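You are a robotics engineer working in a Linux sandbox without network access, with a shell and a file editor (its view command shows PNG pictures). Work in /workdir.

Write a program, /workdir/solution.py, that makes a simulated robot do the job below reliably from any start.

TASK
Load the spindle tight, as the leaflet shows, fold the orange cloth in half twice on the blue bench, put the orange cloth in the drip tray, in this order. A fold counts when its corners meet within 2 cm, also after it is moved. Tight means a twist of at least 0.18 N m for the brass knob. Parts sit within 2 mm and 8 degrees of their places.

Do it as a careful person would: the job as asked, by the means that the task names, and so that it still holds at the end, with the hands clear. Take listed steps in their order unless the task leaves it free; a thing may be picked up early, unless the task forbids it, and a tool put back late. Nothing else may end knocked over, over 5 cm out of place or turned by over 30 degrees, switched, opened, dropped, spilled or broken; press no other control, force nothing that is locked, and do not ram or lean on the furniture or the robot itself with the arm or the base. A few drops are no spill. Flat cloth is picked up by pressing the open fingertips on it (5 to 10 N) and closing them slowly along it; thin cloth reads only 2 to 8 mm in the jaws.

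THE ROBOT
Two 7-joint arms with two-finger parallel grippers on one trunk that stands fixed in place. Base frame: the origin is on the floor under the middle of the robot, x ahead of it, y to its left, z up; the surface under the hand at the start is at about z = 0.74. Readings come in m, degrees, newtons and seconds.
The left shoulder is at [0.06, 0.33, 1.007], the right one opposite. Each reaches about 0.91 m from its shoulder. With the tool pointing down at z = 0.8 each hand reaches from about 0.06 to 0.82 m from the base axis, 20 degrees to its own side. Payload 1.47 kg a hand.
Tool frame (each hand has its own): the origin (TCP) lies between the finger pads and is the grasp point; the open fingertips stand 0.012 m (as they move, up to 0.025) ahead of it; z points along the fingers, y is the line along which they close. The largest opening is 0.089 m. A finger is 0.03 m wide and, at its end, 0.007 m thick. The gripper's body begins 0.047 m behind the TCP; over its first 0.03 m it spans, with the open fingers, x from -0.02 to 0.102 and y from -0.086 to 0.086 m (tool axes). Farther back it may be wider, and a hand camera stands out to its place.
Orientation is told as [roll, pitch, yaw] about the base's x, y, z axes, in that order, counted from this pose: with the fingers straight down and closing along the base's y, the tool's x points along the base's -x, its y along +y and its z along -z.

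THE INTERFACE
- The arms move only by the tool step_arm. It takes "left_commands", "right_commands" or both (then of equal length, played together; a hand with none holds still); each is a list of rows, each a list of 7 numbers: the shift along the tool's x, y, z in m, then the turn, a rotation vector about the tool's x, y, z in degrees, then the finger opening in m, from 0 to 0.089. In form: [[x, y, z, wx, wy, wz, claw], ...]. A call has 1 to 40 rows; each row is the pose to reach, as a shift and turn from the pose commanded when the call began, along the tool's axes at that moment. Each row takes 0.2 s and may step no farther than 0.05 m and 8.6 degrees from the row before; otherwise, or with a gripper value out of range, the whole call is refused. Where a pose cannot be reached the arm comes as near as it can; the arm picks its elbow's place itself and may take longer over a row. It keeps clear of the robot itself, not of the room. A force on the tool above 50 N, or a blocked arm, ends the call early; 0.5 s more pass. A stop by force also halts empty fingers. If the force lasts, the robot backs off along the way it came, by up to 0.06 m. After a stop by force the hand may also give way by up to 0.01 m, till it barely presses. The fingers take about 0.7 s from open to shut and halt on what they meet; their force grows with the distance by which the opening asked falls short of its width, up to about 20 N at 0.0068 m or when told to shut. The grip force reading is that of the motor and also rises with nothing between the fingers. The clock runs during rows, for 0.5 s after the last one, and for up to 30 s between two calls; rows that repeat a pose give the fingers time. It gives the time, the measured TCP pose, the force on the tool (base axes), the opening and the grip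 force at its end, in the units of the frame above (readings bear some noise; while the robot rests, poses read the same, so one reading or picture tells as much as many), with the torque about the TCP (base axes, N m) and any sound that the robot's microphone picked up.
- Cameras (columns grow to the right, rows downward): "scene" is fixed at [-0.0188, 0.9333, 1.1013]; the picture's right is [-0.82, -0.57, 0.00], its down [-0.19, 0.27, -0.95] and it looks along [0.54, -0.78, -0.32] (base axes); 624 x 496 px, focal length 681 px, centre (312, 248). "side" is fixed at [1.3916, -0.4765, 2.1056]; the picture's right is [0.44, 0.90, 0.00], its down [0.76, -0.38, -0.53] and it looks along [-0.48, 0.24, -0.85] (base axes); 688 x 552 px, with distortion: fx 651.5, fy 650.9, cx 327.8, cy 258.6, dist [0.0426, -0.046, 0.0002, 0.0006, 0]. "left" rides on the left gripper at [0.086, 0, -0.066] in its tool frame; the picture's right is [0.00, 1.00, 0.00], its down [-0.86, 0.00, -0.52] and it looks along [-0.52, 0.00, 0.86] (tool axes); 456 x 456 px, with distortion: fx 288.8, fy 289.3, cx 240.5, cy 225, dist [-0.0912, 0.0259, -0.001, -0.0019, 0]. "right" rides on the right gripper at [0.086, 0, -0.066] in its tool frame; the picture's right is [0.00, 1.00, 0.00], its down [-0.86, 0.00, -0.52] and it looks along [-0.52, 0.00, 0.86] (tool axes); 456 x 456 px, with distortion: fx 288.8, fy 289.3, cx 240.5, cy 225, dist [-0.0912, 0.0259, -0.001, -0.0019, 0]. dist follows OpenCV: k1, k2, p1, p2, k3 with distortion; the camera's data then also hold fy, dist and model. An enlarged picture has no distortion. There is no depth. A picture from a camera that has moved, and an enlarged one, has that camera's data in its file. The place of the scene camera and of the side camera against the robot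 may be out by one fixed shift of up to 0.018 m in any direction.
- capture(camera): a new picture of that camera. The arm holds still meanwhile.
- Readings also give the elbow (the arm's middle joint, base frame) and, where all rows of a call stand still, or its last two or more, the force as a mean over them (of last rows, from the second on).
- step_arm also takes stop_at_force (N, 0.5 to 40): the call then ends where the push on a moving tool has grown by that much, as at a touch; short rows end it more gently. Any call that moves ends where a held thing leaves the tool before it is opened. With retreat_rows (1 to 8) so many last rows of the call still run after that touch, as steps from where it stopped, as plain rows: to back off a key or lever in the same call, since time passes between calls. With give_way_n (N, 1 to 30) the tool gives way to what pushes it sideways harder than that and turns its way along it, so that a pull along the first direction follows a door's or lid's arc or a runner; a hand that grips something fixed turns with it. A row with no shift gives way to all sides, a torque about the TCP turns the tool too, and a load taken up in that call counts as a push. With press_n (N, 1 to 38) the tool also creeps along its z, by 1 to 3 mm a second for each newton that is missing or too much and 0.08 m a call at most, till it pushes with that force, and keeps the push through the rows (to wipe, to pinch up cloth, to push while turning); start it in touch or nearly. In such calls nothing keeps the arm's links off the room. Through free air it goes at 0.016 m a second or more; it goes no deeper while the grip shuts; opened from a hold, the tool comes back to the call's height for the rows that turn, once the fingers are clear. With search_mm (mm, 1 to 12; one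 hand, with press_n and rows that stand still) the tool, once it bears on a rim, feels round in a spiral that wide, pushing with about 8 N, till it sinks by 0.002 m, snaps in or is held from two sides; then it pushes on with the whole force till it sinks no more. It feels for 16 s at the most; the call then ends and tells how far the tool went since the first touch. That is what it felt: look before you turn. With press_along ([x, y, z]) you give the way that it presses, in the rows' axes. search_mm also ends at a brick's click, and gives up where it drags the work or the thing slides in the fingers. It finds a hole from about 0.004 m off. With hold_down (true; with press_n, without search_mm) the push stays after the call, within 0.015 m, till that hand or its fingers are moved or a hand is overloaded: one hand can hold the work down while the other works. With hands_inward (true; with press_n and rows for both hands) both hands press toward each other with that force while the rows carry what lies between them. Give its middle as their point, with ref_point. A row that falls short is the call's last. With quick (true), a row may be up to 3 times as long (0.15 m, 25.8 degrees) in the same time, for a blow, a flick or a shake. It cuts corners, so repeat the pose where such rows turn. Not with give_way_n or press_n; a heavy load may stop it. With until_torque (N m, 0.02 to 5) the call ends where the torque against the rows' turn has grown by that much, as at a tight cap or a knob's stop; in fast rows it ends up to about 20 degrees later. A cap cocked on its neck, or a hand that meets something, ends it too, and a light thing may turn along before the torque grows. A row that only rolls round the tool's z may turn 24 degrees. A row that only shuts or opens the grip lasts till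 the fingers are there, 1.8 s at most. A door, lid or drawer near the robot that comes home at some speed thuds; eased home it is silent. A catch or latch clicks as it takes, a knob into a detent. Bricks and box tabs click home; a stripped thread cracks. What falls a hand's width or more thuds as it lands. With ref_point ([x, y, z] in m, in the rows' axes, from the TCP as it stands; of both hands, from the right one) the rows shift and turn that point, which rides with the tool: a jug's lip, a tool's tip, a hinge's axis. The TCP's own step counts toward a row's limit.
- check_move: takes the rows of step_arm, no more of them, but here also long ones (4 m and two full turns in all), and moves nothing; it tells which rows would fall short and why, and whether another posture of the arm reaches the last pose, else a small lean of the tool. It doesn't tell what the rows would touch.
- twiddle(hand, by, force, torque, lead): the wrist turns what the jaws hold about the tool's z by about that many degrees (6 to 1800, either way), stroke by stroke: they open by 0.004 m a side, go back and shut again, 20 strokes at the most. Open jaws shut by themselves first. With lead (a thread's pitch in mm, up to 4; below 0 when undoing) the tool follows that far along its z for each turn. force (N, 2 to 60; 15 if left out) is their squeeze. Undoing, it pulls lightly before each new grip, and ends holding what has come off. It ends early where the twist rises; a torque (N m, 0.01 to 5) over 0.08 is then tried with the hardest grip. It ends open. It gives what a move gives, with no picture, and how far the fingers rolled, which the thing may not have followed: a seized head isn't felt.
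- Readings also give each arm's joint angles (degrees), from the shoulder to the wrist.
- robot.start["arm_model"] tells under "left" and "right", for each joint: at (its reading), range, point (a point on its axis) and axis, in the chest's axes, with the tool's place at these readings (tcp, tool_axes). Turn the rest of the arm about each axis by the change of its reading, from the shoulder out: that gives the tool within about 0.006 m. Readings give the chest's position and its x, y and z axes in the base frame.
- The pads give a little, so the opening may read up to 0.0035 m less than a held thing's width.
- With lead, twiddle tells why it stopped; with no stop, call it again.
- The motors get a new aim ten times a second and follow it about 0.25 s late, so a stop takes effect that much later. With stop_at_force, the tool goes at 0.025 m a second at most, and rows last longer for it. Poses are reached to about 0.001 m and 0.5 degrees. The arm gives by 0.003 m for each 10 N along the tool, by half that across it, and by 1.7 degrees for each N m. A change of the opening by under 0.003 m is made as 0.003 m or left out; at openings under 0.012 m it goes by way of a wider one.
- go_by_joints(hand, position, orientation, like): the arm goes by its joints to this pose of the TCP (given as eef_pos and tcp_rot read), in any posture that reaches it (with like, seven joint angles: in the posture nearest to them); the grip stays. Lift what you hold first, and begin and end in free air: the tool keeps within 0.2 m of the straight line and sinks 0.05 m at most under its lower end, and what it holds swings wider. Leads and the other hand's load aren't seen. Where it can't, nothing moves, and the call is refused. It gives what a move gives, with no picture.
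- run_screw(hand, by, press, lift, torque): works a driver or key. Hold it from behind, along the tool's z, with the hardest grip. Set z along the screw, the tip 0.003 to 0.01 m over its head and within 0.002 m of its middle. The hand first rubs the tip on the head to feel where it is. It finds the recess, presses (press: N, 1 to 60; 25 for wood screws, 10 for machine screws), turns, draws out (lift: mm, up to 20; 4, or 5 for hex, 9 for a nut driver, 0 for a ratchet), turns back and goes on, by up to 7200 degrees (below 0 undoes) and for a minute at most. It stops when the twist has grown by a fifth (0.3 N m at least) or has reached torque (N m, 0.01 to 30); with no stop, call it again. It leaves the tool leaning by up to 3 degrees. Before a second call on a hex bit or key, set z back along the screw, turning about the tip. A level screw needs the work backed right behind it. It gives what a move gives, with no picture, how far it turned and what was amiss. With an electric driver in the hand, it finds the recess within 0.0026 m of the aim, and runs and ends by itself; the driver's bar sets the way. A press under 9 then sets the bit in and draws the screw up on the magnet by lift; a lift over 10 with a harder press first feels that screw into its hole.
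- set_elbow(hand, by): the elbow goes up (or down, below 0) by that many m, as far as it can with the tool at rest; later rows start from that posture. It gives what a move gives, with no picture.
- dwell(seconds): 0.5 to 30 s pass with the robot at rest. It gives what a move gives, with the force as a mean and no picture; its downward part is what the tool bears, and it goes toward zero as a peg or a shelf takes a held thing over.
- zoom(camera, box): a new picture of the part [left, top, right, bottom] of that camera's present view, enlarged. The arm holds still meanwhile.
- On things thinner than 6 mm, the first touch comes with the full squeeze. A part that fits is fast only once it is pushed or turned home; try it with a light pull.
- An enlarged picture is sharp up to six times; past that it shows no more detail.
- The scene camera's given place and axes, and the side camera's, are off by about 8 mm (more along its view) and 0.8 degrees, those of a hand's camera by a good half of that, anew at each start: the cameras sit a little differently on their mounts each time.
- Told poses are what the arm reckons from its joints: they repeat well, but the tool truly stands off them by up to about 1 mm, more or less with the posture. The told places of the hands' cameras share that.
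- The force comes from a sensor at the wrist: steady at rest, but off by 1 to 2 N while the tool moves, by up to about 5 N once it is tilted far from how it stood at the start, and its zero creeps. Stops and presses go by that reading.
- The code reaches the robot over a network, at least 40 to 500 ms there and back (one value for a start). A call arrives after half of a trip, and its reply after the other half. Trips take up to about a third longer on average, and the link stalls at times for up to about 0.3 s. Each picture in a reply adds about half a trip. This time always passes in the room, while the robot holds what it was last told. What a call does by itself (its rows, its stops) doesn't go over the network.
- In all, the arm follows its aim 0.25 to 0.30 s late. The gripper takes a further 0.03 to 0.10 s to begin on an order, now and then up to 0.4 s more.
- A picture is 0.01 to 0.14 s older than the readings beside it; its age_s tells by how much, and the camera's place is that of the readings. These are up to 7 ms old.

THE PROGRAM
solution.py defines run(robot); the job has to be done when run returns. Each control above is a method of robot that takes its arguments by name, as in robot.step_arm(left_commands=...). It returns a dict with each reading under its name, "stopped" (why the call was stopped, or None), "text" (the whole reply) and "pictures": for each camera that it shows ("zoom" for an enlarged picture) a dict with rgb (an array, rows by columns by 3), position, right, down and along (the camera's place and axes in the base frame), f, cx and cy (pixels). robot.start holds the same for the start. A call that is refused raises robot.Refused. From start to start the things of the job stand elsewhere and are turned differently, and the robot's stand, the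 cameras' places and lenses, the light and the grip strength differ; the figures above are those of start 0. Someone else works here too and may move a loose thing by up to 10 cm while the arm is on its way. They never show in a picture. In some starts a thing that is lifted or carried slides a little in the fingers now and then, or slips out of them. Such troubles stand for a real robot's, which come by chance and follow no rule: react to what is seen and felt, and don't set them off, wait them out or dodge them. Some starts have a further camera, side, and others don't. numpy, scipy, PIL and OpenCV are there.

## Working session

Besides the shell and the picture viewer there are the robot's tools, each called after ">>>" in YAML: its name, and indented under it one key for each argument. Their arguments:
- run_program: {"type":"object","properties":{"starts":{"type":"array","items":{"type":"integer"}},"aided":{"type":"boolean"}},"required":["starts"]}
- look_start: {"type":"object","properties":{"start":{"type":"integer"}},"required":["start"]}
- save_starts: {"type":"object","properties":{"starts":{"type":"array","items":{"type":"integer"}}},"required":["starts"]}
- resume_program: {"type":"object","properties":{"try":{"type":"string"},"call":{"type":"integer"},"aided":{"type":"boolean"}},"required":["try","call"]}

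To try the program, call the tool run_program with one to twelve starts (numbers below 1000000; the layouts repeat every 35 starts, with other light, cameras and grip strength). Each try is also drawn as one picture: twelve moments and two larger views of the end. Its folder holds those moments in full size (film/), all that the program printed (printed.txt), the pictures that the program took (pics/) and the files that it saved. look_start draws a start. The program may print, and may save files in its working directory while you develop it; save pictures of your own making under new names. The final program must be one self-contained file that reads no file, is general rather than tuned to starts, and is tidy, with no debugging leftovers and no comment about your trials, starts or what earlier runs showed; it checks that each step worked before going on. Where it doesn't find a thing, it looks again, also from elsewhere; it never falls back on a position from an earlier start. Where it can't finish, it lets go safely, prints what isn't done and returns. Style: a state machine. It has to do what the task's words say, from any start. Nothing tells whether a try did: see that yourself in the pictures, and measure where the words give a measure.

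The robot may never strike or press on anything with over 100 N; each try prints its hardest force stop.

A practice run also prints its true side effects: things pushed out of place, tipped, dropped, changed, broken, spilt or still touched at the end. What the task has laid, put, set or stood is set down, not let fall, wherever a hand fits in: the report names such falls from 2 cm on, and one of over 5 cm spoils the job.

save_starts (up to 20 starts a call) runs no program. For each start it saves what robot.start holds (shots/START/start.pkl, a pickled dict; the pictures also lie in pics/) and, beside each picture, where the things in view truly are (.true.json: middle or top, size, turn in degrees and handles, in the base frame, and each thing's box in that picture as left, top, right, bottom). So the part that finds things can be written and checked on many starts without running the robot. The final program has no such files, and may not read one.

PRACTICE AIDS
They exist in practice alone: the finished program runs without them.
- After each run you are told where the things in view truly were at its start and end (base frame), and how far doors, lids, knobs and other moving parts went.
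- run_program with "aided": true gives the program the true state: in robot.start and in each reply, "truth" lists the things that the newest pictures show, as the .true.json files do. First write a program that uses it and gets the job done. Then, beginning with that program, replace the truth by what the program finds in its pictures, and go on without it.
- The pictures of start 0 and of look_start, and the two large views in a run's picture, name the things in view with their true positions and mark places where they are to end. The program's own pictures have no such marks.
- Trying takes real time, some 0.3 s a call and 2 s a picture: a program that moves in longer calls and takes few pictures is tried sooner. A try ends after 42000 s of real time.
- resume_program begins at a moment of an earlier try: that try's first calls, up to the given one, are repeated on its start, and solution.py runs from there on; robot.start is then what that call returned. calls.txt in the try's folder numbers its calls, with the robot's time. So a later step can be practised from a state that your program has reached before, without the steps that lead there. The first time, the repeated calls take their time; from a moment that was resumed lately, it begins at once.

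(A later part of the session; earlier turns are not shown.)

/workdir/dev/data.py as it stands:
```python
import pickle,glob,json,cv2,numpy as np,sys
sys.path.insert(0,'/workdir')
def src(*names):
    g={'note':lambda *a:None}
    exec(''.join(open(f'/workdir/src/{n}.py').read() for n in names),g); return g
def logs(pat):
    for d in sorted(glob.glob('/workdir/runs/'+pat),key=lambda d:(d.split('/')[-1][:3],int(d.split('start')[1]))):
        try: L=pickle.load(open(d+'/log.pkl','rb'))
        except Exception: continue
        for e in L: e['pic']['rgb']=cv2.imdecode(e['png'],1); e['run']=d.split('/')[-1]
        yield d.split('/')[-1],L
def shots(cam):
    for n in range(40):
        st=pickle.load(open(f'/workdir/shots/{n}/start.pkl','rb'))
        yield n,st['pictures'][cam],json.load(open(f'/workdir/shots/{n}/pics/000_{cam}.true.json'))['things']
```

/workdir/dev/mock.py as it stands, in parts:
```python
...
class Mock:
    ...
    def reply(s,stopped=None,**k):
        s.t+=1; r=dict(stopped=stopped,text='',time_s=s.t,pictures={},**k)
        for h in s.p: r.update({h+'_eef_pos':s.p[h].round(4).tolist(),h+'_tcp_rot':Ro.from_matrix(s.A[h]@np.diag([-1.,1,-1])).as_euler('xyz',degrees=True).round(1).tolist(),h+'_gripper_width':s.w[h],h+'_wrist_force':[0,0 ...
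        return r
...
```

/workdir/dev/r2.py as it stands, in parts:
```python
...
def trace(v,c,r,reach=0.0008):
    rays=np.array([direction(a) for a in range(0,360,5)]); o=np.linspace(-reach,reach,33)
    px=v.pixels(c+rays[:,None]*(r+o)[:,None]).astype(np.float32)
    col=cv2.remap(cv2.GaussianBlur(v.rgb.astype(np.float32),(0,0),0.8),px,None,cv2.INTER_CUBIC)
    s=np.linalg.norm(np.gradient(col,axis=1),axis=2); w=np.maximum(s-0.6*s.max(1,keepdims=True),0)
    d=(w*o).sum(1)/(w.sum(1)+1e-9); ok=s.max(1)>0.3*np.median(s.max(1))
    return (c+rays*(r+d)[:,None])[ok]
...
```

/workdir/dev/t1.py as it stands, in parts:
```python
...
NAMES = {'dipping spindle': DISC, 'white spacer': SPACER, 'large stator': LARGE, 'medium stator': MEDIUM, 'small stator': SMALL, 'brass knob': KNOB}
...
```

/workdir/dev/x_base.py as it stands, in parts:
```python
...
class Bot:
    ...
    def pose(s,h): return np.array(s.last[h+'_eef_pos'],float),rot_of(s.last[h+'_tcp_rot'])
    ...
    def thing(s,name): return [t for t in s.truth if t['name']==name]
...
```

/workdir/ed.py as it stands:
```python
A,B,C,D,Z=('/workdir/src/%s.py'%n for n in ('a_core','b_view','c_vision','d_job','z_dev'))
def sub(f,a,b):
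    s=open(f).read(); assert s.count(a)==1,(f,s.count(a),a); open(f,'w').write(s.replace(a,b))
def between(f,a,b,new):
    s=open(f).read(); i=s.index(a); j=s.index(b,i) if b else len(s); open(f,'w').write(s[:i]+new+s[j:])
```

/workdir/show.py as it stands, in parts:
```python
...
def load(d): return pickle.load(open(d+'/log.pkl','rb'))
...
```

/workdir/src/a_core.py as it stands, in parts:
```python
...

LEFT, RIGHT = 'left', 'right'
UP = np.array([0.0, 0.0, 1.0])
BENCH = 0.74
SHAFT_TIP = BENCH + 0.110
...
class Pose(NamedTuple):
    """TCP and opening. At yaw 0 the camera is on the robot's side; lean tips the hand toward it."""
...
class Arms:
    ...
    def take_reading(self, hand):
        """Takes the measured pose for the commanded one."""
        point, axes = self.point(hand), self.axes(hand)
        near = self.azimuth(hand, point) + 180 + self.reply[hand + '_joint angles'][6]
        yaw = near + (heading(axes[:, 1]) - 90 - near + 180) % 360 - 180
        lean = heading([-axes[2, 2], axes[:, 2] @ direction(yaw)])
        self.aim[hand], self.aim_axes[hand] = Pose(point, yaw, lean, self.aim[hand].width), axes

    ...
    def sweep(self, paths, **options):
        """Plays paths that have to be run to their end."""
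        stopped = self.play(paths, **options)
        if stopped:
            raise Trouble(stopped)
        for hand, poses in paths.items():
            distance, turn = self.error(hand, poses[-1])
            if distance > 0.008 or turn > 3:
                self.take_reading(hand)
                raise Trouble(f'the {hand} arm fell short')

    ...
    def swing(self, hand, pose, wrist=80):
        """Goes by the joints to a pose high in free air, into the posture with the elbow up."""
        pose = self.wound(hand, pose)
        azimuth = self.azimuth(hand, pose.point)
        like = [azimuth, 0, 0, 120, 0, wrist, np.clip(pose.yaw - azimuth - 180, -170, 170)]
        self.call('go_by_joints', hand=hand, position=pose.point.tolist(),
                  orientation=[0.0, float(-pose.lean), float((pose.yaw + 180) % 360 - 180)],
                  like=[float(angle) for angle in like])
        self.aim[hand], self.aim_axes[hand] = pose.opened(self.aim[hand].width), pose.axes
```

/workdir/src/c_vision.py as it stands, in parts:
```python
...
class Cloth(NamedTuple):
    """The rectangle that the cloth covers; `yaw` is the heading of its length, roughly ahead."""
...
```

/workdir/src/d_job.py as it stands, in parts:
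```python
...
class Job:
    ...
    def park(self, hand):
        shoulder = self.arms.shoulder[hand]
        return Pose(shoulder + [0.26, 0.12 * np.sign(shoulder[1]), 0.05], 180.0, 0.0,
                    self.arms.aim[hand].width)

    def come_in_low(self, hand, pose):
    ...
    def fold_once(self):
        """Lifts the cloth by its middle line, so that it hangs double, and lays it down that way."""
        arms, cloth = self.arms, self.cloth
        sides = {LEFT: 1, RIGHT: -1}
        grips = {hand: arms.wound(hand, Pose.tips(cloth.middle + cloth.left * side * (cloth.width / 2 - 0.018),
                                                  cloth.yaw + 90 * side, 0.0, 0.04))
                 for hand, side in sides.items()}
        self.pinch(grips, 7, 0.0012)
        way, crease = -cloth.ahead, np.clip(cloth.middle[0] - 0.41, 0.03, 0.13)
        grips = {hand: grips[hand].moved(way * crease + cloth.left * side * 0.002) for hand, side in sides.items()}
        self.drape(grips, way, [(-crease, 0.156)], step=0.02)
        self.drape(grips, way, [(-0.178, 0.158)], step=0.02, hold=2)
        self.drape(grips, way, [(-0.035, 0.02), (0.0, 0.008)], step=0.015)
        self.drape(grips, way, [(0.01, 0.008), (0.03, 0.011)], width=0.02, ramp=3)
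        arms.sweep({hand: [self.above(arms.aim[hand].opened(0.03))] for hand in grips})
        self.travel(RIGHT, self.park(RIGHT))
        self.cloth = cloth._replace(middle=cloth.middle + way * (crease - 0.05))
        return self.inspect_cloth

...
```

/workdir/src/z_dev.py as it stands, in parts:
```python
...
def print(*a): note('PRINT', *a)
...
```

>>> run_program:
  starts: [15,16,25,0,33,13,1,4,21,5,10,29]
  aided: true

```text
start 15: the program ran to its end; ended at 253 s after 88 calls; force stops 0; side effects: none; picture: runs/038_start15/film.png
truly, at the start (base frame, m): dipping spindle middle [0.559, 0.096, 0.795], turned 179.0 degrees; white spacer middle [0.393, 0.26, 0.747], turned 70.0 degrees; large stator middle [0.366, 0.156, 0.75], turned 93.0 degrees; white spacer middle [0.462, 0.141, 0.747], turned 101.0 degrees; medium stator middle [0.538, 0.182, 0.748], turned -24.0 degrees; white spacer middle [0.331, 0.084, 0.747], turned 163.0 degrees; small stator middle [0.365, 0.435, 0.747], turned 136.0 degrees; brass knob middle [0.626, 0.305, 0.751], turned -167.0 degrees; orange cloth middle [0.518, -0.112, 0.741], its own corners [[0.349, 0.008, 0.741], [0.394, -0.278, 0.741], [0.688, -0.231, 0.741], [0.641, 0.048, 0.741]], 100% lying open; blue bench top [0.6, -0.1, 0.74], turned -90.0 degrees; drip tray top [0.561, -0.468, 0.744], turned -122.0 degrees; leaflet middle [0.796, 0.205, 0.873], turned -90.0 degrees; drip tray middle [0.561, -0.468, 0.75], turned -122.0 degrees
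truly, at the end (base frame, m): dipping spindle middle [0.559, 0.096, 0.795], turned 179.0 degrees; white spacer middle [0.393, 0.26, 0.747], turned 70.0 degrees; large stator middle [0.366, 0.156, 0.75], turned 93.0 degrees; white spacer middle [0.462, 0.141, 0.747], turned 101.0 degrees; medium stator middle [0.538, 0.182, 0.748], turned -24.0 degrees; white spacer middle [0.331, 0.084, 0.747], turned 163.0 degrees; small stator middle [0.365, 0.435, 0.747], turned 136.0 degrees; brass knob middle [0.626, 0.305, 0.751], turned -167.0 degrees; orange cloth middle [0.553, -0.47, 0.748], its own corners [[0.647, -0.43, 0.749], [0.643, -0.432, 0.747], [0.644, -0.442, 0.745], [0.644, -0.436, 0.75]], 26% lying open; blue bench top [0.6, -0.1, 0.74], turned -90.0 degrees; drip tray top [0.561, -0.468, 0.744], turned -122.0 degrees; drip tray middle [0.561, -0.468, 0.75], turned -122.0 degrees

start 16: the program ran to its end; ended at 149 s after 51 calls; force stops 0; side effects: none; picture: runs/038_start16/film.png
truly, at the start (base frame, m): dipping spindle middle [0.673, 0.193, 0.795], turned -51.0 degrees; white spacer middle [0.645, 0.286, 0.747], turned 118.0 degrees; large stator middle [0.409, 0.466, 0.75], turned 166.0 degrees; white spacer middle [0.547, 0.31, 0.747], turned -93.0 degrees; medium stator middle [0.438, 0.255, 0.748], turned 54.0 degrees; white spacer middle [0.331, 0.331, 0.747], turned 52.0 degrees; small stator middle [0.426, 0.127, 0.747], turned -173.0 degrees; brass knob middle [0.537, 0.23, 0.751], turned -108.0 degrees; orange cloth middle [0.511, -0.033, 0.741], its own corners [[0.386, 0.129, 0.751], [0.345, -0.157, 0.741], [0.64, -0.196, 0.741], [0.673, 0.087, 0.741]], 99% lying open; blue bench top [0.65, -0.05, 0.74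], turned -90.0 degrees; drip tray top [0.564, -0.416, 0.744], turned -102.0 degrees; drip tray middle [0.564, -0.416, 0.75], turned -102.0 degrees
truly, at the end (base frame, m): dipping spindle middle [0.673, 0.193, 0.795], turned -51.0 degrees; white spacer middle [0.645, 0.286, 0.747], turned 118.0 degrees; large stator middle [0.409, 0.466, 0.75], turned 166.0 degrees; white spacer middle [0.547, 0.31, 0.747], turned -93.0 degrees; medium stator middle [0.438, 0.255, 0.748], turned 54.0 degrees; white spacer middle [0.331, 0.331, 0.747], turned 52.0 degrees; small stator middle [0.39, 0.148, 0.747], turned 163.0 degrees; brass knob middle [0.537, 0.23, 0.751], turned -108.0 degrees; orange cloth middle [0.553, -0.426, 0.747], its own corners [[0.636, -0.368, 0.748], [0.633, -0.368, 0.746], [0.635, -0.375, 0.745], [0.632, -0.376, 0.75]], 26% lying open; blue bench top [0.65, -0.05, 0.74], turned -90.0 degrees; drip tray top [0.564, -0.416, 0.744], turned -102.0 degrees; drip tray middle [0.564, -0.416, 0.75], turned -102.0 degrees

start 25: the program ran to its end; ended at 135 s after 62 calls; force stops 0; side effects: dip cloth is still touched; picture: runs/038_start25/film.png
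truly, at the start (base frame, m): dipping spindle middle [0.316, 0.334, 0.795], turned 141.0 degrees; white spacer middle [0.283, 0.144, 0.747], turned -84.0 degrees; large stator middle [0.577, 0.213, 0.75], turned 83.0 degrees; white spacer middle [0.454, 0.249, 0.747], turned -151.0 degrees; medium stator middle [0.541, 0.134, 0.748], turned 93.0 degrees; white spacer middle [0.341, 0.084, 0.747], turned 148.0 degrees; small stator middle [0.521, 0.395, 0.747], turned 19.0 degrees; brass knob middle [0.258, 0.248, 0.751], turned -110.0 degrees; orange cloth middle [0.416, -0.115, 0.741], its own corners [[0.303, 0.059, 0.741], [0.239, -0.222, 0.741], [0.529, -0.289, 0.741], [0.589, -0.012, 0.741]], 100% lying open; blue bench top [0.55, -0.1, 0.74], turned -90.0 degrees; drip tray top [0.498, -0.488, 0.744], turned -116.0 degrees; leaflet middle [0.753, 0.234, 0.873], turned -91.0 degrees
truly, at the end (base frame, m): dipping spindle middle [0.316, 0.334, 0.795], turned 141.0 degrees; white spacer middle [0.283, 0.144, 0.747], turned -84.0 degrees; large stator middle [0.577, 0.213, 0.75], turned 83.0 degrees; white spacer middle [0.454, 0.249, 0.747], turned -151.0 degrees; medium stator middle [0.541, 0.134, 0.748], turned 93.0 degrees; white spacer middle [0.341, 0.084, 0.747], turned 148.0 degrees; small stator middle [0.521, 0.395, 0.747], turned 19.0 degrees; brass knob middle [0.258, 0.248, 0.751], turned -110.0 degrees; orange cloth middle [0.446, -0.148, 0.75], its own corners [[0.507, -0.18, 0.741], [0.499, -0.197, 0.741], [0.512, -0.21, 0.741], [0.487, -0.152, 0.741]], 22% lying open; blue bench top [0.55, -0.1, 0.74], turned -90.0 degrees; drip tray top [0.498, -0.488, 0.744], turned -116.0 degrees; drip tray middle [0.498, -0.488, 0.75], turned -116.0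 degrees

start 0: the program ran to its end; ended at 127 s after 50 calls; force stops 0; side effects: none; picture: runs/038_start0/film.png
truly, at the start (base frame, m): dipping spindle middle [0.558, 0.13, 0.795], turned -176.0 degrees; white spacer middle [0.641, 0.12, 0.747], turned -160.0 degrees; large stator middle [0.415, 0.253, 0.75], turned 59.0 degrees; white spacer middle [0.626, 0.206, 0.747], turned 55.0 degrees; medium stator middle [0.47, 0.134, 0.748], turned 82.0 degrees; white spacer middle [0.566, 0.404, 0.747], turned -103.0 degrees; small stator middle [0.426, 0.331, 0.747], turned -12.0 degrees; brass knob middle [0.355, 0.401, 0.751], turned -77.0 degrees; orange cloth middle [0.455, -0.135, 0.741], its own corners [[0.314, 0.017, 0.741], [0.299, -0.271, 0.741], [0.596, -0.287, 0.741], [0.608, -0.003, 0.741]], 100% lying open; blue bench top [0.6, -0.1, 0.74], turned -90.0 degrees; drip tray top [0.495, -0.453, 0.744], turned -82.0 degrees; leaflet middle [0.816, 0.261, 0.873], turned -89.0 degrees; drip tray middle [0.495, -0.453, 0.75], turned -82.0 degrees
truly, at the end (base frame, m): dipping spindle middle [0.558, 0.13, 0.795], turned -176.0 degrees; white spacer middle [0.641, 0.12, 0.747], turned -160.0 degrees; large stator middle [0.415, 0.253, 0.75], turned 59.0 degrees; white spacer middle [0.626, 0.206, 0.747], turned 55.0 degrees; medium stator middle [0.47, 0.134, 0.748], turned 82.0 degrees; white spacer middle [0.566, 0.404, 0.747], turned -103.0 degrees; small stator middle [0.426, 0.331, 0.747], turned -12.0 degrees; brass knob middle [0.355, 0.401, 0.751], turned -77.0 degrees; orange cloth middle [0.494, -0.46, 0.748], its own corners [[0.558, -0.379, 0.748], [0.556, -0.38, 0.747], [0.561, -0.392, 0.745], [0.562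, -0.4, 0.75]], 26% lying open; blue bench top [0.6, -0.1, 0.74], turned -90.0 degrees; drip tray top [0.495, -0.453, 0.744], turned -82.0 degrees; drip tray middle [0.495, -0.453, 0.75], turned -82.0 degrees

start 33: the program ran to its end; ended at 134 s after 51 calls; force stops 0; side effects: none; picture: runs/038_start33/film.png
truly, at the start (base frame, m): dipping spindle middle [0.535, 0.353, 0.795], turned 107.0 degrees; white spacer middle [0.399, 0.38, 0.747], turned 149.0 degrees; large stator middle [0.541, 0.251, 0.75], turned 124.0 degrees; white spacer middle [0.258, 0.32, 0.747], turned -22.0 degrees; medium stator middle [0.312, 0.308, 0.748], turned -92.0 degrees; white spacer middle [0.563, 0.179, 0.747], turned -107.0 degrees; small stator middle [0.31, 0.148, 0.747], turned 68.0 degrees; brass knob middle [0.372, 0.291, 0.751], turned 34.0 degrees; orange cloth middle [0.443, -0.077, 0.741], its own corners [[0.295, 0.069, 0.741], [0.293, -0.22, 0.741], [0.591, -0.222, 0.741], [0.59, 0.062, 0.741]], 98% lying open; blue bench top [0.55, -0.05, 0.74], turned -90.0 degrees; drip tray top [0.387, -0.427, 0.744], turned -94.0 degrees; leaflet middle [0.73, 0.255, 0.873], turned -93.0 degrees
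truly, at the end (base frame, m): dipping spindle middle [0.535, 0.353, 0.795], turned 107.0 degrees; white spacer middle [0.399, 0.38, 0.747], turned 149.0 degrees; large stator middle [0.541, 0.251, 0.75], turned 124.0 degrees; white spacer middle [0.258, 0.32, 0.747], turned -22.0 degrees; medium stator middle [0.312, 0.308, 0.748], turned -92.0 degrees; white spacer middle [0.563, 0.179, 0.747], turned -107.0 degrees; small stator middle [0.31, 0.148, 0.747], turned 68.0 degrees; brass knob middle [0.372, 0.291, 0.751], turned 34.0 degrees; orange cloth middle [0.389, -0.424, 0.748], its own corners [[0.465, -0.358, 0.748], [0.459, -0.357, 0.747], [0.462, -0.366, 0.745], [0.462, -0.362, 0.75]], 26% lying open; blue bench top [0.55, -0.05, 0.74], turned -90.0 degrees; drip tray top [0.387, -0.427, 0.744], turned -94.0 degrees; drip tray middle [0.387, -0.427, 0.75], turned -94.0 degrees

start 13: the program ran to its end; ended at 68 s after 30 calls; force stops 0; side effects: none; picture: runs/038_start13/film.png
truly, at the start (base frame, m): dipping spindle middle [0.447, 0.276, 0.795], turned 151.0 degrees; white spacer middle [0.467, 0.374, 0.747], turned -138.0 degrees; large stator middle [0.618, 0.401, 0.75], turned -42.0 degrees; white spacer middle [0.349, 0.121, 0.747], turned -111.0 degrees; medium stator middle [0.41, 0.485, 0.748], turned 115.0 degrees; white spacer middle [0.63, 0.31, 0.747], turned 86.0 degrees; small stator middle [0.372, 0.392, 0.747], turned 37.0 degrees; brass knob middle [0.614, 0.508, 0.751], turned -74.0 degrees; orange cloth middle [0.549, 0.045, 0.741], its own corners [[0.439, 0.221, 0.741], [0.37, -0.06, 0.741], [0.66, -0.13, 0.741], [0.724, 0.146, 0.741]], 100% lying open; blue bench top [0.65, 0.05, 0.74],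 turned -90.0 degrees; drip tray top [0.55, -0.312, 0.744], turned -82.0 degrees; leaflet middle [0.855, 0.347, 0.873], turned -97.0 degrees; drip tray middle [0.55, -0.312, 0.75], turned -82.0 degrees
truly, at the end (base frame, m): dipping spindle middle [0.447, 0.276, 0.795], turned 151.0 degrees; white spacer middle [0.467, 0.374, 0.747], turned -138.0 degrees; large stator middle [0.618, 0.401, 0.75], turned -42.0 degrees; white spacer middle [0.349, 0.121, 0.747], turned -111.0 degrees; medium stator middle [0.41, 0.485, 0.748], turned 115.0 degrees; white spacer middle [0.63, 0.31, 0.747], turned 86.0 degrees; small stator middle [0.372, 0.392, 0.747], turned 37.0 degrees; brass knob middle [0.614, 0.508, 0.751], turned -74.0 degrees; orange cloth middle [0.47, 0.063, 0.741], its own corners [[0.573, 0.191, 0.741], [0.499, -0.098, 0.741], [0.501, -0.097, 0.742], [0.572, 0.185, 0.743]], 52% lying open; blue bench top [0.65, 0.05, 0.74], turned -90.0 degrees; drip tray top [0.55, -0.312, 0.744], turned -82.0 degrees; drip tray middle [0.55, -0.312, 0.75], turned -82.0 degrees; leaflet middle [0.855, 0.347, 0.873], turned -97.0 degrees

start 1: the program ran to its end; ended at 164 s after 70 calls; force stops 0; side effects: dip cloth is still touched; picture: runs/038_start1/film.png
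truly, at the start (base frame, m): dipping spindle middle [0.522, 0.353, 0.795], turned 2.0 degrees; white spacer middle [0.336, 0.17, 0.747], turned -94.0 degrees; large stator middle [0.546, 0.117, 0.75], turned 91.0 degrees; white spacer middle [0.568, 0.232, 0.747], turned -135.0 degrees; medium stator middle [0.338, 0.302, 0.748], turned 107.0 degrees; white spacer middle [0.568, 0.186, 0.747], turned 140.0 degrees; small stator middle [0.482, 0.198, 0.747], turned -11.0 degrees; brass knob middle [0.38, 0.07, 0.751], turned -130.0 degrees; orange cloth middle [0.428, -0.146, 0.741], its own corners [[0.296, 0.014, 0.741], [0.265, -0.273, 0.741], [0.561, -0.305, 0.741], [0.588, -0.023, 0.741]], 100% lying open; blue bench top [0.55, -0.1, 0.74], turned -90.0 degrees; drip tray top [0.444, -0.431, 0.744], turned -88.0 degrees; drip tray middle [0.444, -0.431, 0.75], turned -88.0 degrees
truly, at the end (base frame, m): dipping spindle middle [0.522, 0.353, 0.795], turned 2.0 degrees; white spacer middle [0.336, 0.17, 0.747], turned -94.0 degrees; large stator middle [0.546, 0.117, 0.75], turned 91.0 degrees; white spacer middle [0.568, 0.232, 0.747], turned -135.0 degrees; medium stator middle [0.338, 0.302, 0.748], turned 107.0 degrees; white spacer middle [0.568, 0.186, 0.747], turned 140.0 degrees; small stator middle [0.482, 0.198, 0.747], turned -11.0 degrees; brass knob middle [0.38, 0.07, 0.751], turned -130.0 degrees; orange cloth middle [0.472, -0.155, 0.754], its own corners [[0.539, -0.14, 0.741], [0.484, -0.17, 0.75], [0.546, -0.182, 0.741], [0.547, -0.144, 0.742]], 22% lying open; blue bench top [0.55, -0.1, 0.74], turned -90.0 degrees; drip tray top [0.444, -0.431, 0.744], turned -88.0 degrees; drip tray middle [0.444, -0.431, 0.75], turned -88.0 degrees

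start 4: the program ran to its end; ended at 144 s after 52 calls; force stops 0; side effects: none; picture: runs/038_start4/film.png
truly, at the start (base frame, m): dipping spindle middle [0.346, 0.17, 0.795], turned 110.0 degrees; white spacer middle [0.237, 0.098, 0.747], turned -141.0 degrees; large stator middle [0.476, 0.113, 0.75], turned -16.0 degrees; white spacer middle [0.404, 0.028, 0.747], turned -97.0 degrees; medium stator middle [0.463, 0.275, 0.748], turned -55.0 degrees; white spacer middle [0.546, 0.055, 0.747], turned -29.0 degrees; small stator middle [0.283, 0.263, 0.747], turned -148.0 degrees; brass knob middle [0.47, 0.214, 0.751], turned 57.0 degrees; orange cloth middle [0.379, -0.179, 0.741], its own corners [[0.224, -0.042, 0.741], [0.237, -0.33, 0.741], [0.535, -0.317, 0.741], [0.518, -0.033, 0.741]], 100% lying open; blue bench top [0.55, -0.15, 0.74], turned -90.0 degrees; drip tray top [0.429, -0.536, 0.744], turned -71.0 degrees; leaflet middle [0.738, 0.141, 0.873], turned -87.0 degrees; drip tray middle [0.429, -0.536, 0.75], turned -71.0 degrees
truly, at the end (base frame, m): dipping spindle middle [0.346, 0.17, 0.795], turned 110.0 degrees; white spacer middle [0.237, 0.098, 0.747], turned -141.0 degrees; large stator middle [0.476, 0.113, 0.75], turned -16.0 degrees; white spacer middle [0.404, 0.028, 0.747], turned -97.0 degrees; medium stator middle [0.463, 0.275, 0.748], turned -55.0 degrees; white spacer middle [0.546, 0.055, 0.747], turned -29.0 degrees; small stator middle [0.283, 0.263, 0.747], turned -148.0 degrees; brass knob middle [0.47, 0.214, 0.751], turned 57.0 degrees; orange cloth middle [0.44, -0.544, 0.748], its own corners [[0.482, -0.448, 0.748], [0.478, -0.451, 0.746], [0.483, -0.458, 0.745], [0.491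, -0.473, 0.751]], 27% lying open; blue bench top [0.55, -0.15, 0.74], turned -90.0 degrees; drip tray top [0.429, -0.536, 0.744], turned -71.0 degrees; drip tray middle [0.429, -0.536, 0.75], turned -71.0 degrees

start 21: the program ran to its end; ended at 126 s after 57 calls; force stops 0; side effects: none; picture: runs/038_start21/film.png
truly, at the start (base frame, m): dipping spindle middle [0.578, 0.078, 0.795], turned -85.0 degrees; white spacer middle [0.424, 0.077, 0.747], turned -66.0 degrees; large stator middle [0.587, 0.183, 0.75], turned -30.0 degrees; white spacer middle [0.549, 0.334, 0.747], turned 18.0 degrees; medium stator middle [0.496, 0.217, 0.748], turned -167.0 degrees; white spacer middle [0.561, 0.242, 0.747], turned 39.0 degrees; small stator middle [0.384, 0.285, 0.747], turned -23.0 degrees; brass knob middle [0.391, 0.225, 0.751], turned -39.0 degrees; orange cloth middle [0.48, -0.182, 0.741], its own corners [[0.338, -0.031, 0.741], [0.325, -0.319, 0.741], [0.623, -0.333, 0.741], [0.632, -0.049, 0.741]], 100% lying open; blue bench top [0.65, -0.15, 0.74], turned -90.0 degrees; drip tray top [0.6, -0.472, 0.744], turned -106.0 degrees; leaflet middle [0.809, 0.112, 0.873], turned -97.0 degrees
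truly, at the end (base frame, m): dipping spindle middle [0.578, 0.078, 0.795], turned -85.0 degrees; white spacer middle [0.424, 0.077, 0.747], turned -66.0 degrees; large stator middle [0.587, 0.183, 0.75], turned -30.0 degrees; white spacer middle [0.549, 0.334, 0.747], turned 18.0 degrees; medium stator middle [0.496, 0.217, 0.748], turned -167.0 degrees; white spacer middle [0.561, 0.242, 0.747], turned 39.0 degrees; small stator middle [0.384, 0.285, 0.747], turned -23.0 degrees; brass knob middle [0.391, 0.225, 0.751], turned -39.0 degrees; orange cloth middle [0.503, -0.174, 0.755], its own corners [[0.579, -0.175, 0.743], [0.571, -0.167, 0.741], [0.586, -0.18, 0.741], [0.577, -0.148, 0.741]], 23% lying open; blue bench top [0.65, -0.15, 0.74], turned -90.0 degrees; drip tray top [0.6, -0.472, 0.744], turned -106.0 degrees; drip tray middle [0.6, -0.472, 0.75], turned -106.0 degrees

start 5: the program ran to its end; ended at 130 s after 50 calls; force stops 0; side effects: none; picture: runs/038_start5/film.png
truly, at the start (base frame, m): dipping spindle middle [0.577, 0.259, 0.795], turned 7.0 degrees; white spacer middle [0.473, 0.278, 0.747], turned 150.0 degrees; large stator middle [0.429, 0.468, 0.75], turned 31.0 degrees; white spacer middle [0.363, 0.306, 0.747], turned -1.0 degrees; medium stator middle [0.432, 0.383, 0.748], turned 133.0 degrees; white spacer middle [0.358, 0.399, 0.747], turned -119.0 degrees; small stator middle [0.407, 0.241, 0.747], turned -174.0 degrees; brass knob middle [0.492, 0.223, 0.751], turned 26.0 degrees; orange cloth middle [0.503, 0.008, 0.741], its own corners [[0.334, 0.128, 0.741], [0.379, -0.157, 0.741], [0.673, -0.111, 0.741], [0.625, 0.168, 0.741]], 100% lying open; blue bench top [0.6, 0.05, 0.74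], turned -90.0 degrees; drip tray top [0.492, -0.326, 0.744], turned -83.0 degrees; drip tray middle [0.492, -0.326, 0.75], turned -83.0 degrees; leaflet middle [0.758, 0.318, 0.873], turned -94.0 degrees
truly, at the end (base frame, m): dipping spindle middle [0.577, 0.259, 0.795], turned 7.0 degrees; white spacer middle [0.473, 0.278, 0.747], turned 150.0 degrees; large stator middle [0.429, 0.468, 0.75], turned 31.0 degrees; white spacer middle [0.363, 0.306, 0.747], turned -1.0 degrees; medium stator middle [0.432, 0.383, 0.748], turned 133.0 degrees; white spacer middle [0.358, 0.399, 0.747], turned -119.0 degrees; small stator middle [0.407, 0.241, 0.747], turned -174.0 degrees; brass knob middle [0.492, 0.223, 0.751], turned 26.0 degrees; orange cloth middle [0.492, -0.327, 0.748], its own corners [[0.553, -0.247, 0.748], [0.549, -0.247, 0.747], [0.552, -0.254, 0.745], [0.551, -0.251, 0.75]], 27% lying open; blue bench top [0.6, 0.05, 0.74], turned -90.0 degrees; drip tray top [0.492, -0.326, 0.744], turned -83.0 degrees; drip tray middle [0.492, -0.326, 0.75], turned -83.0 degrees

start 10: the program ran to its end; ended at 143 s after 51 calls; force stops 0; side effects: none; picture: runs/038_start10/film.png
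truly, at the start (base frame, m): dipping spindle middle [0.512, 0.092, 0.795], turned 5.0 degrees; white spacer middle [0.487, 0.429, 0.747], turned -30.0 degrees; large stator middle [0.527, 0.356, 0.75], turned 94.0 degrees; white spacer middle [0.418, 0.199, 0.747], turned 179.0 degrees; medium stator middle [0.665, 0.217, 0.748], turned -137.0 degrees; white spacer middle [0.578, 0.076, 0.747], turned 177.0 degrees; small stator middle [0.622, 0.289, 0.747], turned -6.0 degrees; brass knob middle [0.665, 0.111, 0.751], turned 67.0 degrees; orange cloth middle [0.6, -0.112, 0.741], its own corners [[0.434, 0.013, 0.741], [0.472, -0.276, 0.741], [0.766, -0.237, 0.741], [0.727, 0.044, 0.741]], 100% lying open; blue bench top [0.7, -0.1, 0.74], turned -90.0 degrees; drip tray top [0.54, -0.395, 0.744], turned -75.0 degrees; drip tray middle [0.54, -0.395, 0.75], turned -75.0 degrees; leaflet middle [0.847, 0.212, 0.873], turned -88.0 degrees
truly, at the end (base frame, m): dipping spindle middle [0.512, 0.092, 0.795], turned 5.0 degrees; white spacer middle [0.487, 0.429, 0.747], turned -30.0 degrees; large stator middle [0.527, 0.356, 0.75], turned 94.0 degrees; white spacer middle [0.418, 0.199, 0.747], turned 179.0 degrees; medium stator middle [0.665, 0.217, 0.748], turned -137.0 degrees; white spacer middle [0.578, 0.076, 0.747], turned 177.0 degrees; small stator middle [0.622, 0.289, 0.747], turned -6.0 degrees; brass knob middle [0.665, 0.111, 0.751], turned 67.0 degrees; orange cloth middle [0.536, -0.397, 0.747], its own corners [[0.584, -0.308, 0.748], [0.58, -0.308, 0.747], [0.586, -0.317, 0.745], [0.582, -0.313, 0.75]], 27% lying open; blue bench top [0.7, -0.1, 0.74], turned -90.0 degrees; drip tray top [0.538, -0.397, 0.744], turned -75.0 degrees; drip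 tray middle [0.538, -0.397, 0.75], turned -75.0 degrees

start 29: the program ran to its end; ended at 138 s after 51 calls; force stops 0; side effects: none; picture: runs/038_start29/film.png
truly, at the start (base frame, m): dipping spindle middle [0.425, 0.301, 0.795], turned -131.0 degrees; white spacer middle [0.368, 0.214, 0.747], turned -71.0 degrees; large stator middle [0.633, 0.319, 0.75], turned 9.0 degrees; white spacer middle [0.33, 0.409, 0.747], turned 98.0 degrees; medium stator middle [0.537, 0.315, 0.748], turned 119.0 degrees; white spacer middle [0.431, 0.553, 0.747], turned -127.0 degrees; small stator middle [0.324, 0.322, 0.747], turned 92.0 degrees; brass knob middle [0.521, 0.22, 0.751], turned -66.0 degrees; orange cloth middle [0.511, -0.01, 0.741], its own corners [[0.336, 0.101, 0.741], [0.395, -0.182, 0.741], [0.687, -0.121, 0.741], [0.625, 0.156, 0.741]], 100% lying open; blue bench top [0.6, 0.0, 0.74], turned -90.0 degrees; drip tray top [0.518, -0.343, 0.744], turned -53.0 degrees; drip tray middle [0.518, -0.343, 0.75], turned -53.0 degrees
truly, at the end (base frame, m): dipping spindle middle [0.425, 0.301, 0.795], turned -131.0 degrees; white spacer middle [0.368, 0.214, 0.747], turned -71.0 degrees; large stator middle [0.633, 0.319, 0.75], turned 9.0 degrees; white spacer middle [0.33, 0.409, 0.747], turned 98.0 degrees; medium stator middle [0.537, 0.315, 0.748], turned 119.0 degrees; white spacer middle [0.431, 0.553, 0.747], turned -127.0 degrees; small stator middle [0.324, 0.322, 0.747], turned 92.0 degrees; brass knob middle [0.521, 0.22, 0.751], turned -66.0 degrees; orange cloth middle [0.527, -0.34, 0.748], its own corners [[0.54, -0.24, 0.749], [0.538, -0.243, 0.747], [0.545, -0.247, 0.745], [0.54, -0.244, 0.751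]], 27% lying open; blue bench top [0.6, 0.0, 0.74], turned -90.0 degrees; drip tray top [0.518, -0.343, 0.744], turned -53.0 degrees; drip tray middle [0.518, -0.343, 0.75], turned -53.0 degrees
```

```bash
cd /workdir && cat > lc <<'E'
#!/bin/bash
# lc RUN: cloth summary
for d in /workdir/runs/$1_*; do echo "${d##*start}: $(grep -v '^\[\|^seats\|^tray\|^plan\|^  File\|^    ' $d/dbg.txt | sed 's/own.*near/near/; s/cloth \[[^]]*\] //; s/pinch //; s/PRINT The spindle is loaded.*/OK/; s/0\.00/./g; s/size //; s/stopped in row.*held thing.*/LEFT/' | tr '\n' ';' | cut -c1-${2:-300})"; done
E
chmod +x lc; ./lc 038
```

```text
0: [.24, .29];SET 0.01 9;[.41, .65];yaw -4 [145.4, 148.9] near 12 far 17;[0.0113];yaw 3 [144.4, 147.1] near 9 far 21;in tray 0.0863;OK;
1: [.23, .23];SET 0.016 9;[.36, .52];the left arm fell short;[0.0104, .44];the left arm fell short;the right arm fell short;yaw 12 [143.4, 150.1] near 58 far 69;[.29];name__; note(f'[{self.arms.robot.n}]', f.__name__, self.arms.reply['time_s']); r = f(self);<run_path>.Trouble: the fingers did not catch
10: [.23, .23];SET 0.01 6;[.4, .6];yaw 7 [146.5, 148.0] near 12 far 16;[.52];yaw 15 [147.7, 147.9] near 8 far 11;in tray 0.0796;OK;
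13: [.23, .23];SET 0.01 9;the right arm fell short;lf.park(RIGHT));<run_path>.Trouble: the right arm fell short;
15: [.25, .45];SET .5 9;[.35, .45];the left arm fell short;[.65, 0.0];the fingers did not catch the cloth;[0.0, 0.0];the fingers did not catch the cloth;yaw 7 [148.9, 154.5] near 11 far 19;yaw 7 [148.3, 151.3] near 11 far 19;[.47];yaw -24 [148.9, 149.2] near 8 far 13;in tray 0.0928;OK;
16: [.25, .28];SET .5 9;  ! 26 LEFT;[.36, .39];yaw -7 [147.8, 151.2] near 12 far 17;[.64];yaw -11 [146.7, 148.9] near 6 far 9;in tray 0.0902;OK;
21: [.24, .24];SET 0.016 9;[.43, .48];the left arm fell short;[.36, .6];the left arm fell short;the right arm fell short;lf.park(RIGHT));<run_path>.Trouble: the right arm fell short;
25: [.24, .24];SET .5 9;[.39, .57];the left arm fell short;[0.0123, .33];yaw -15 [149.1, 134.1] near 31 far 56;[.24];name__; note(f'[{self.arms.robot.n}]', f.__name__, self.arms.reply['time_s']); r = f(self);<run_path>.Trouble: the fingers did not catch the cloth;
29: [.22, .22];SET 0.01 6;[.41, .59];yaw 13 [152.0, 154.2] near 10 far 14;[.56];yaw 37 [149.1, 148.2] near 8 far 9;in tray 0.0801;OK;
33: [.25, .25];SET 0.01 9;[.36, .55];yaw 0 [148.5, 150.0] near 9 far 14;[.55];yaw -6 [149.7, 148.1] near 6 far 10;in tray 0.08;OK;
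4: [.23, .23];SET 0.016 9;[.36, .56];yaw 3 [145.4, 147.4] near 10 far 14;[0.0104];yaw 19 [149.7, 153.5] near 18 far 27;in tray 0.088;OK;
5: [.23, .23];SET 0.01 6;[.46, .57];yaw 8 [149.3, 150.4] near 9 far 13;[.53];yaw 7 [151.8, 150.6] near 6 far 8;in tray 0.0787;OK;
```

```bash
cd /workdir && for s in 1 15 21 25 13; do n=$(grep -n "fell short" -B3 runs/038_start$s/dbg.txt | grep -o '\[[0-9]*\] fold_ag' | head -1 | tr -dc 0-9); echo "## $s $(grep plan runs/038_start$s/dbg.txt | head -1)"; [ $s = 13 ] && ./tr 038_start$s 26 30 || ./tr 038_start$s 27 29 | grep -v press; done | cut -c1-125; cd dev; python3 - <<'E'
from t1 import *
for s in range(35):
    A=[t for f in glob.glob(f'/workdir/shots/{s}/pics/000_*.true.json') for t in json.load(open(f))['things']]
    C=np.array([t for t in A if t['name']=='orange cloth'][0]['own_corners'],np.float32)
    d=[(round(-cv2.pointPolygonTest(C[:,:2]*1000,tuple(np.float32(t['centre'][:2])*1000),True)-NAMES[t['name']].radius*1000),t['name'][:8]) for t in A if t['name'] in NAMES]
    if min(d)[0]<20: print(s,min(d),end='; ')
E
```

```text
## 1 plan ['left', 'right'] 0.0 6
28 83.6  l 8  [0.373,-0.1412,0.9183] [-0.1,-17.8,-7.9] [1.6,-0.2,-0.4] 0.0036 21.3 [34,16,29,111,-30,48,-108] 
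28 83.6  r 8  [0.4953,-0.1626,0.9177] [0.3,0.0,172.0] [-1.5,-0.4,-1.0] 0.0048 23.0 [7,3,14,122,-1,55,30] 
29 85.1  l 1  [0.3727,-0.1417,0.919] [-0.1,-17.9,-7.9] [0.3,-0.1,-0.3] 0.0196 0.0 [34,16,29,111,-30,48,-108] 
## 15 plan ['left', 'right'] 0.0 6
28 100.1  l 8  [0.3899,-0.1281,0.9192] [0.3,-17.7,8.5] [2.0,-0.6,-1.0] 0.0035 21.2 [34,18,28,106,-31,55,-93] 
28 100.1  r 8  [0.5239,-0.1112,0.9186] [-0.3,-0.2,-171.2] [-1.4,-0.6,0.3] 0.0032 28.0 [7,12,19,112,-4,58,19] 
29 103.0  l 10  [0.368,0.0103,0.9197] [0.2,-17.9,8.5] [1.8,-0.8,-1.0] 0.0035 21.1 [26,-8,26,136,-18,43,-108] 
29 103.0  r 10  [0.5024,0.027,0.9191] [-0.3,-0.1,-171.2] [-1.3,0.2,-0.1] 0.0032 27.8 [20,22,22,97,-9,62,36] 
## 21 plan ['left', 'right'] 0.0 6
28 75.7  l 8  [0.3912,-0.1739,0.9184] [0.0,-18.1,-0.9] [2.5,0.1,-1.0] 0.0043 6.4 [34,25,33,99,-36,56,-98] 
28 75.7  r 8  [0.5163,-0.1807,0.9186] [0.0,-0.1,178.7] [-1.5,0.4,0.1] 0.0048 28.2 [5,5,13,119,-1,56,20] 
29 77.0  l 1  [0.3913,-0.1742,0.9186] [0.0,-18.1,-0.9] [1.5,0.7,-0.6] 0.0204 0.0 [34,25,33,99,-36,56,-98] 
## 25 plan ['left', 'right'] 0.0 6
28 68.5  l 8  [0.3721,-0.1022,0.9191] [0.1,-17.8,-12.6] [1.0,0.3,-0.1] 0.0036 20.6 [33,8,26,120,-24,42,-118] 
28 68.5  r 8  [0.5038,-0.1373,0.9184] [0.1,-0.1,167.8] [-1.1,0.3,-0.7] 0.0057 16.1 [9,6,15,118,-2,56,37] 
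29 69.3  l 1  [0.3721,-0.1023,0.9193] [-0.4,-18.1,-12.5] [-0.1,0.4,-0.1] 0.0195 0.0 [33,8,26,121,-24,42,-118] 
## 13 plan ['right', 'left'] 0.0 6
26 62.3  l 1  [0.5323,0.0475,0.9261] [0.1,-0.2,165.7] [-0.1,0.0,-0.1] 0.0554 0.2 [23,18,9,102,-3,61,19] 
27 63.2  l 1  [0.5323,0.0475,0.9261] [0.1,-0.2,165.7] [-0.2,-0.1,-0.2] 0.0554 0.0 [23,18,9,102,-3,61,19] 
28 64.3  r 1  [0.4036,0.0787,0.7958] [0.0,-17.9,88.5] [-0.4,-0.7,0.3] 0.0561 0.0 [-27,86,88,120,-89,68,-176] 
29 66.5  r 7  [0.4034,0.0787,0.923] [0.0,-18.0,88.5] [-0.6,-0.4,0.5] 0.0561 0.0 [-24,88,107,115,-82,87,-176] 
30 67.7  r 15  [0.4029,0.0753,0.9232] [0.1,-18.0,89.0] [-0.7,-0.6,0.5] 0.0561 0.0 [-21,97,113,116,-88,96,-175] 
16 (-12, 'small st'); 27 (16, 'white sp'); 30 (14, 'white sp'); 
```

```bash
cd /workdir && ./tr 038_start13 12 25 | grep " r " | cut -c1-125; python3 -c "
import cv2
a=cv2.imread('shots/16/pics/000_left.png'); b=cv2.imread('shots/16/pics/000_scene.png'); 
import json
T=json.load(open('shots/16/pics/000_scene.true.json'))['things']; t=[t for t in T if t['name']=='small stator'][0]; x0,y0,x1,y1=[int(v) for v in t['box']]; cx,cy=(x0+x1)//2,(y0+y1)//2
c=cv2.resize(b[cy-50:cy+50,cx-60:cx+60],(548,456),interpolation=cv2.INTER_CUBIC); cv2.imwrite('v.png',cv2.hconcat([a,c]))"
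```

```text
12 31.3  r 8  [0.5137,-0.0836,0.9157] [-0.1,0.3,-104.2] [0.6,1.7,-0.1] 0.0023 27.4 [21,12,8,111,-1,57,-46] 
13 33.0  r 5  [0.5609,-0.0963,0.9175] [-0.2,0.3,-104.2] [0.7,2.2,0.0] 0.0023 27.8 [19,18,6,102,-2,60,-50] 
14 37.1  r 17  [0.3884,-0.0518,0.7683] [0.0,0.3,-104.2] [1.0,1.4,1.8] 0.0023 28.3 [29,14,11,137,-5,28,-32] 
15 39.0  r 6  [0.3588,-0.0443,0.7698] [0.1,0.3,-104.2] [0.0,-0.2,-0.2] 0.0201 0.1 [31,12,12,141,-5,28,-28] 
16 40.5  r 4  [0.3583,-0.0452,0.91] [0.1,0.4,-104.3] [0.0,0.2,0.1] 0.03 0.1 [30,-7,14,135,2,52,-34] 
17 43.6  r 12  [0.3203,-0.4498,1.0589] [-0.1,-0.1,179.9] [0.1,-0.2,0.2] 0.03 0.1 [-4,-40,-15,135,-9,84,-14] 
20 52.3  r 20  [0.3884,-0.0122,0.9465] [-0.1,-15.0,-42.9] [1.0,-0.6,-0.4] 0.0399 0.0 [38,0,12,122,-17,61,-78] 
21 53.9  r 4  [0.403,0.0796,0.9232] [-0.1,-18.1,-14.3] [1.0,-0.4,-0.5] 0.0399 0.0 [41,11,16,114,-26,53,-94] 
22 55.6  r 5  [0.4031,0.079,0.7948] [-0.1,-18.1,-14.5] [0.9,-0.3,-0.4] 0.0399 0.0 [45,24,10,118,-36,37,-82] 
23 59.5  r 20  [0.4052,0.0789,0.7957] [0.0,-17.8,88.4] [-0.5,-0.6,0.4] 0.0399 0.1 [-27,86,88,119,-89,69,-176] 
24 60.5  r 20  [0.4036,0.0788,0.7958] [0.0,-17.9,88.5] [-0.6,-0.7,0.3] 0.0399 0.1 [-27,86,88,120,-89,68,-176] 
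25 61.4  r 10  [0.4036,0.0788,0.7958] [0.0,-17.9,88.5] [-0.6,-0.6,0.4] 0.0399 0.1 [-27,86,88,120,-89,68,-176] 
```

View /workdir/v.png

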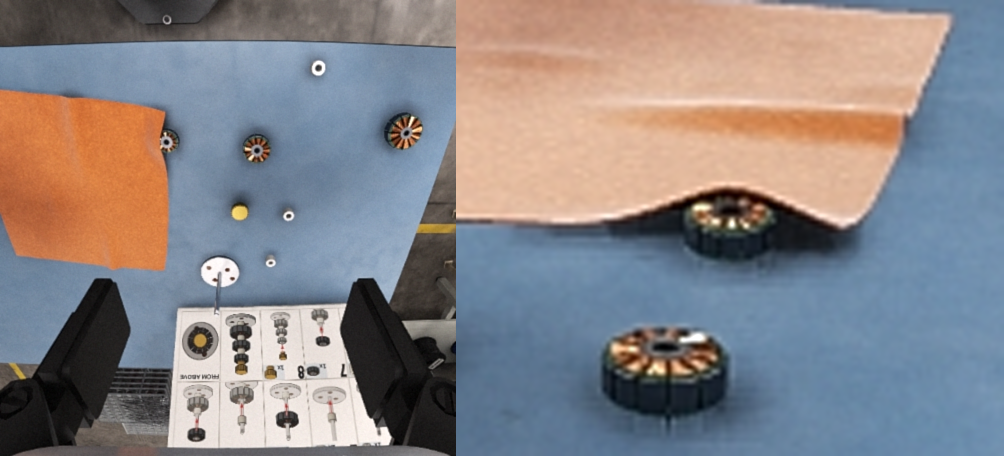

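```bash
cd /workdir && python3 - <<'E'
from ed import *
sub(A,"""LEFT, RIGHT = 'left', 'right'
""","""LEFT, RIGHT = 'left', 'right'
SIDE = {LEFT: 1, RIGHT: -1}
""")
sub(A,"180 + self.reply[hand + '_joint angles'][6]","180 + SIDE[hand] * self.reply[hand + '_joint angles'][6]")
sub(A,"like = [azimuth, 0, 0, 120, 0, wrist, np.clip(pose.yaw - azimuth - 180, -170, 170)]","""roll = np.clip(pose.yaw - azimuth - 180, -170, 170)
        like = [-SIDE[hand] * azimuth, 0, 0, 120, 0, wrist, SIDE[hand] * roll]""")
sub(A,"distance > 0.008 or turn > 3","distance > 0.012 or turn > 3")
sub(D,"0.12 * np.sign(shoulder[1])","0.12 * SIDE[hand]")
sub(D,"""        shoulder = self.arms.shoulder[hand]
        return Pose(shoulder + [0.26, 0.12 * SIDE[hand], 0.05], 180.0, 0.0,
                    self.arms.aim[hand].width)
""","""        return Pose(self.arms.shoulder[hand] + [0.26, 0.12 * SIDE[hand], 0.05], 180.0, 0.0,
                    self.arms.aim[hand].width)
""")
sub(D,"        sides = {LEFT: 1, RIGHT: -1}\n","")
s=open(D).read().replace("in sides.items()","in SIDE.items()"); open(D,'w').write(s)
E
cd dev; cat > t12.py <<'E'
from t1 import *
import re
for pat in sys.argv[1:]:
  for name,L in logs(pat):
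    E=[e for e in L if e['state']=='stow' and e['cam']=='right']
    if not E: continue
    I=[e for e in L if e.get('tag')=='cloth' and e['cloth'] and e['n']<E[0]['n']][-1]; T=[t for t in I['truth'] if t['name']=='orange cloth'][0]; c=Cloth(*I['cloth'])
    tr=[l for l in open(f'/workdir/runs/{name}/trace.txt') if int(l.split()[0])>E[0]['n'] and 'press_n' in l]
    if not tr: continue
    p=np.array(eval(re.search(r'\[[^\]]*\]',tr[0]).group())); w=float(re.search(r'\] ([0-9.]+) [0-9.]+ \[',tr[1]).group(1))
    Q=(np.array(T['corners'])-p)@c.left; O=(np.array(T['own_corners'])-p)@c.left
    print(name,'w',w,'edge',np.sort(Q)[:2]*1000,'seen',round(((c.middle-p)@c.left-c.width/2)*1000),'own',O*1000,'top',T['top_z'])
E
python3 t12.py '03[468]*'
```

```text
034_start1 w 0.0023 edge [-4.8 -2.8] seen -9 own [174.4 141.4 116.  147.8] top 0.762
034_start2 w 0.0058 edge [-4.2 -0.5] seen -9 own [140.9 137.8 126.9 135.9] top 0.759
036_start0 w 0.0024 edge [-10.3  -8.2] seen -9 own [174.7 152.8 121.2 138.3] top 0.776
036_start4 w 0.0065 edge [-3.9  0. ] seen -9 own [142.6 139.  128.8 136.7] top 0.759
036_start5 w 0.0057 edge [-4.  -3.4] seen -10 own [143.6 140.4 127.7 137.6] top 0.759
036_start6 w 0.0063 edge [-4.1 -1.6] seen -9 own [142.4 137.8 127.3 136.5] top 0.758
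038_start0 w 0.0113 edge [-11.   -9.7] seen -11 own [135.2 132.9 118.2 129. ] top 0.757
038_start1 w 0.0029 edge [-21.6  38.8] seen -10 own [76.3 64.1 38.8 70.9] top 0.797
038_start4 w 0.0104 edge [-10.9  -7.7] seen -10 own [136.2 132.6 123.4 132.5] top 0.757
038_start5 w 0.0053 edge [-7.  -4.1] seen -11 own [139.6 137.4 128.  135.9] top 0.757
038_start10 w 0.0052 edge [-7.3 -7.3] seen -10 own [138.  136.7 122.1 133.1] top 0.758
038_start15 w 0.0047 edge [-6.6 -5.9] seen -10 own [144.8 138.2 125.6 135.6] top 0.761
038_start16 w 0.0064 edge [-10.5  -6.7] seen -11 own [135.8 130.2 118.7 134. ] top 0.76
038_start25 w 0.0024 edge [-7.8 22.6] seen -10 own [47.9 32.2 22.6 69.1] top 0.776
038_start29 w 0.0056 edge [-4.8 -0.7] seen -11 own [142.9 139.2 130.  138.3] top 0.758
038_start33 w 0.0055 edge [-6.4 -0.4] seen -11 own [142.6 140.6 129.6 136.6] top 0.757
```

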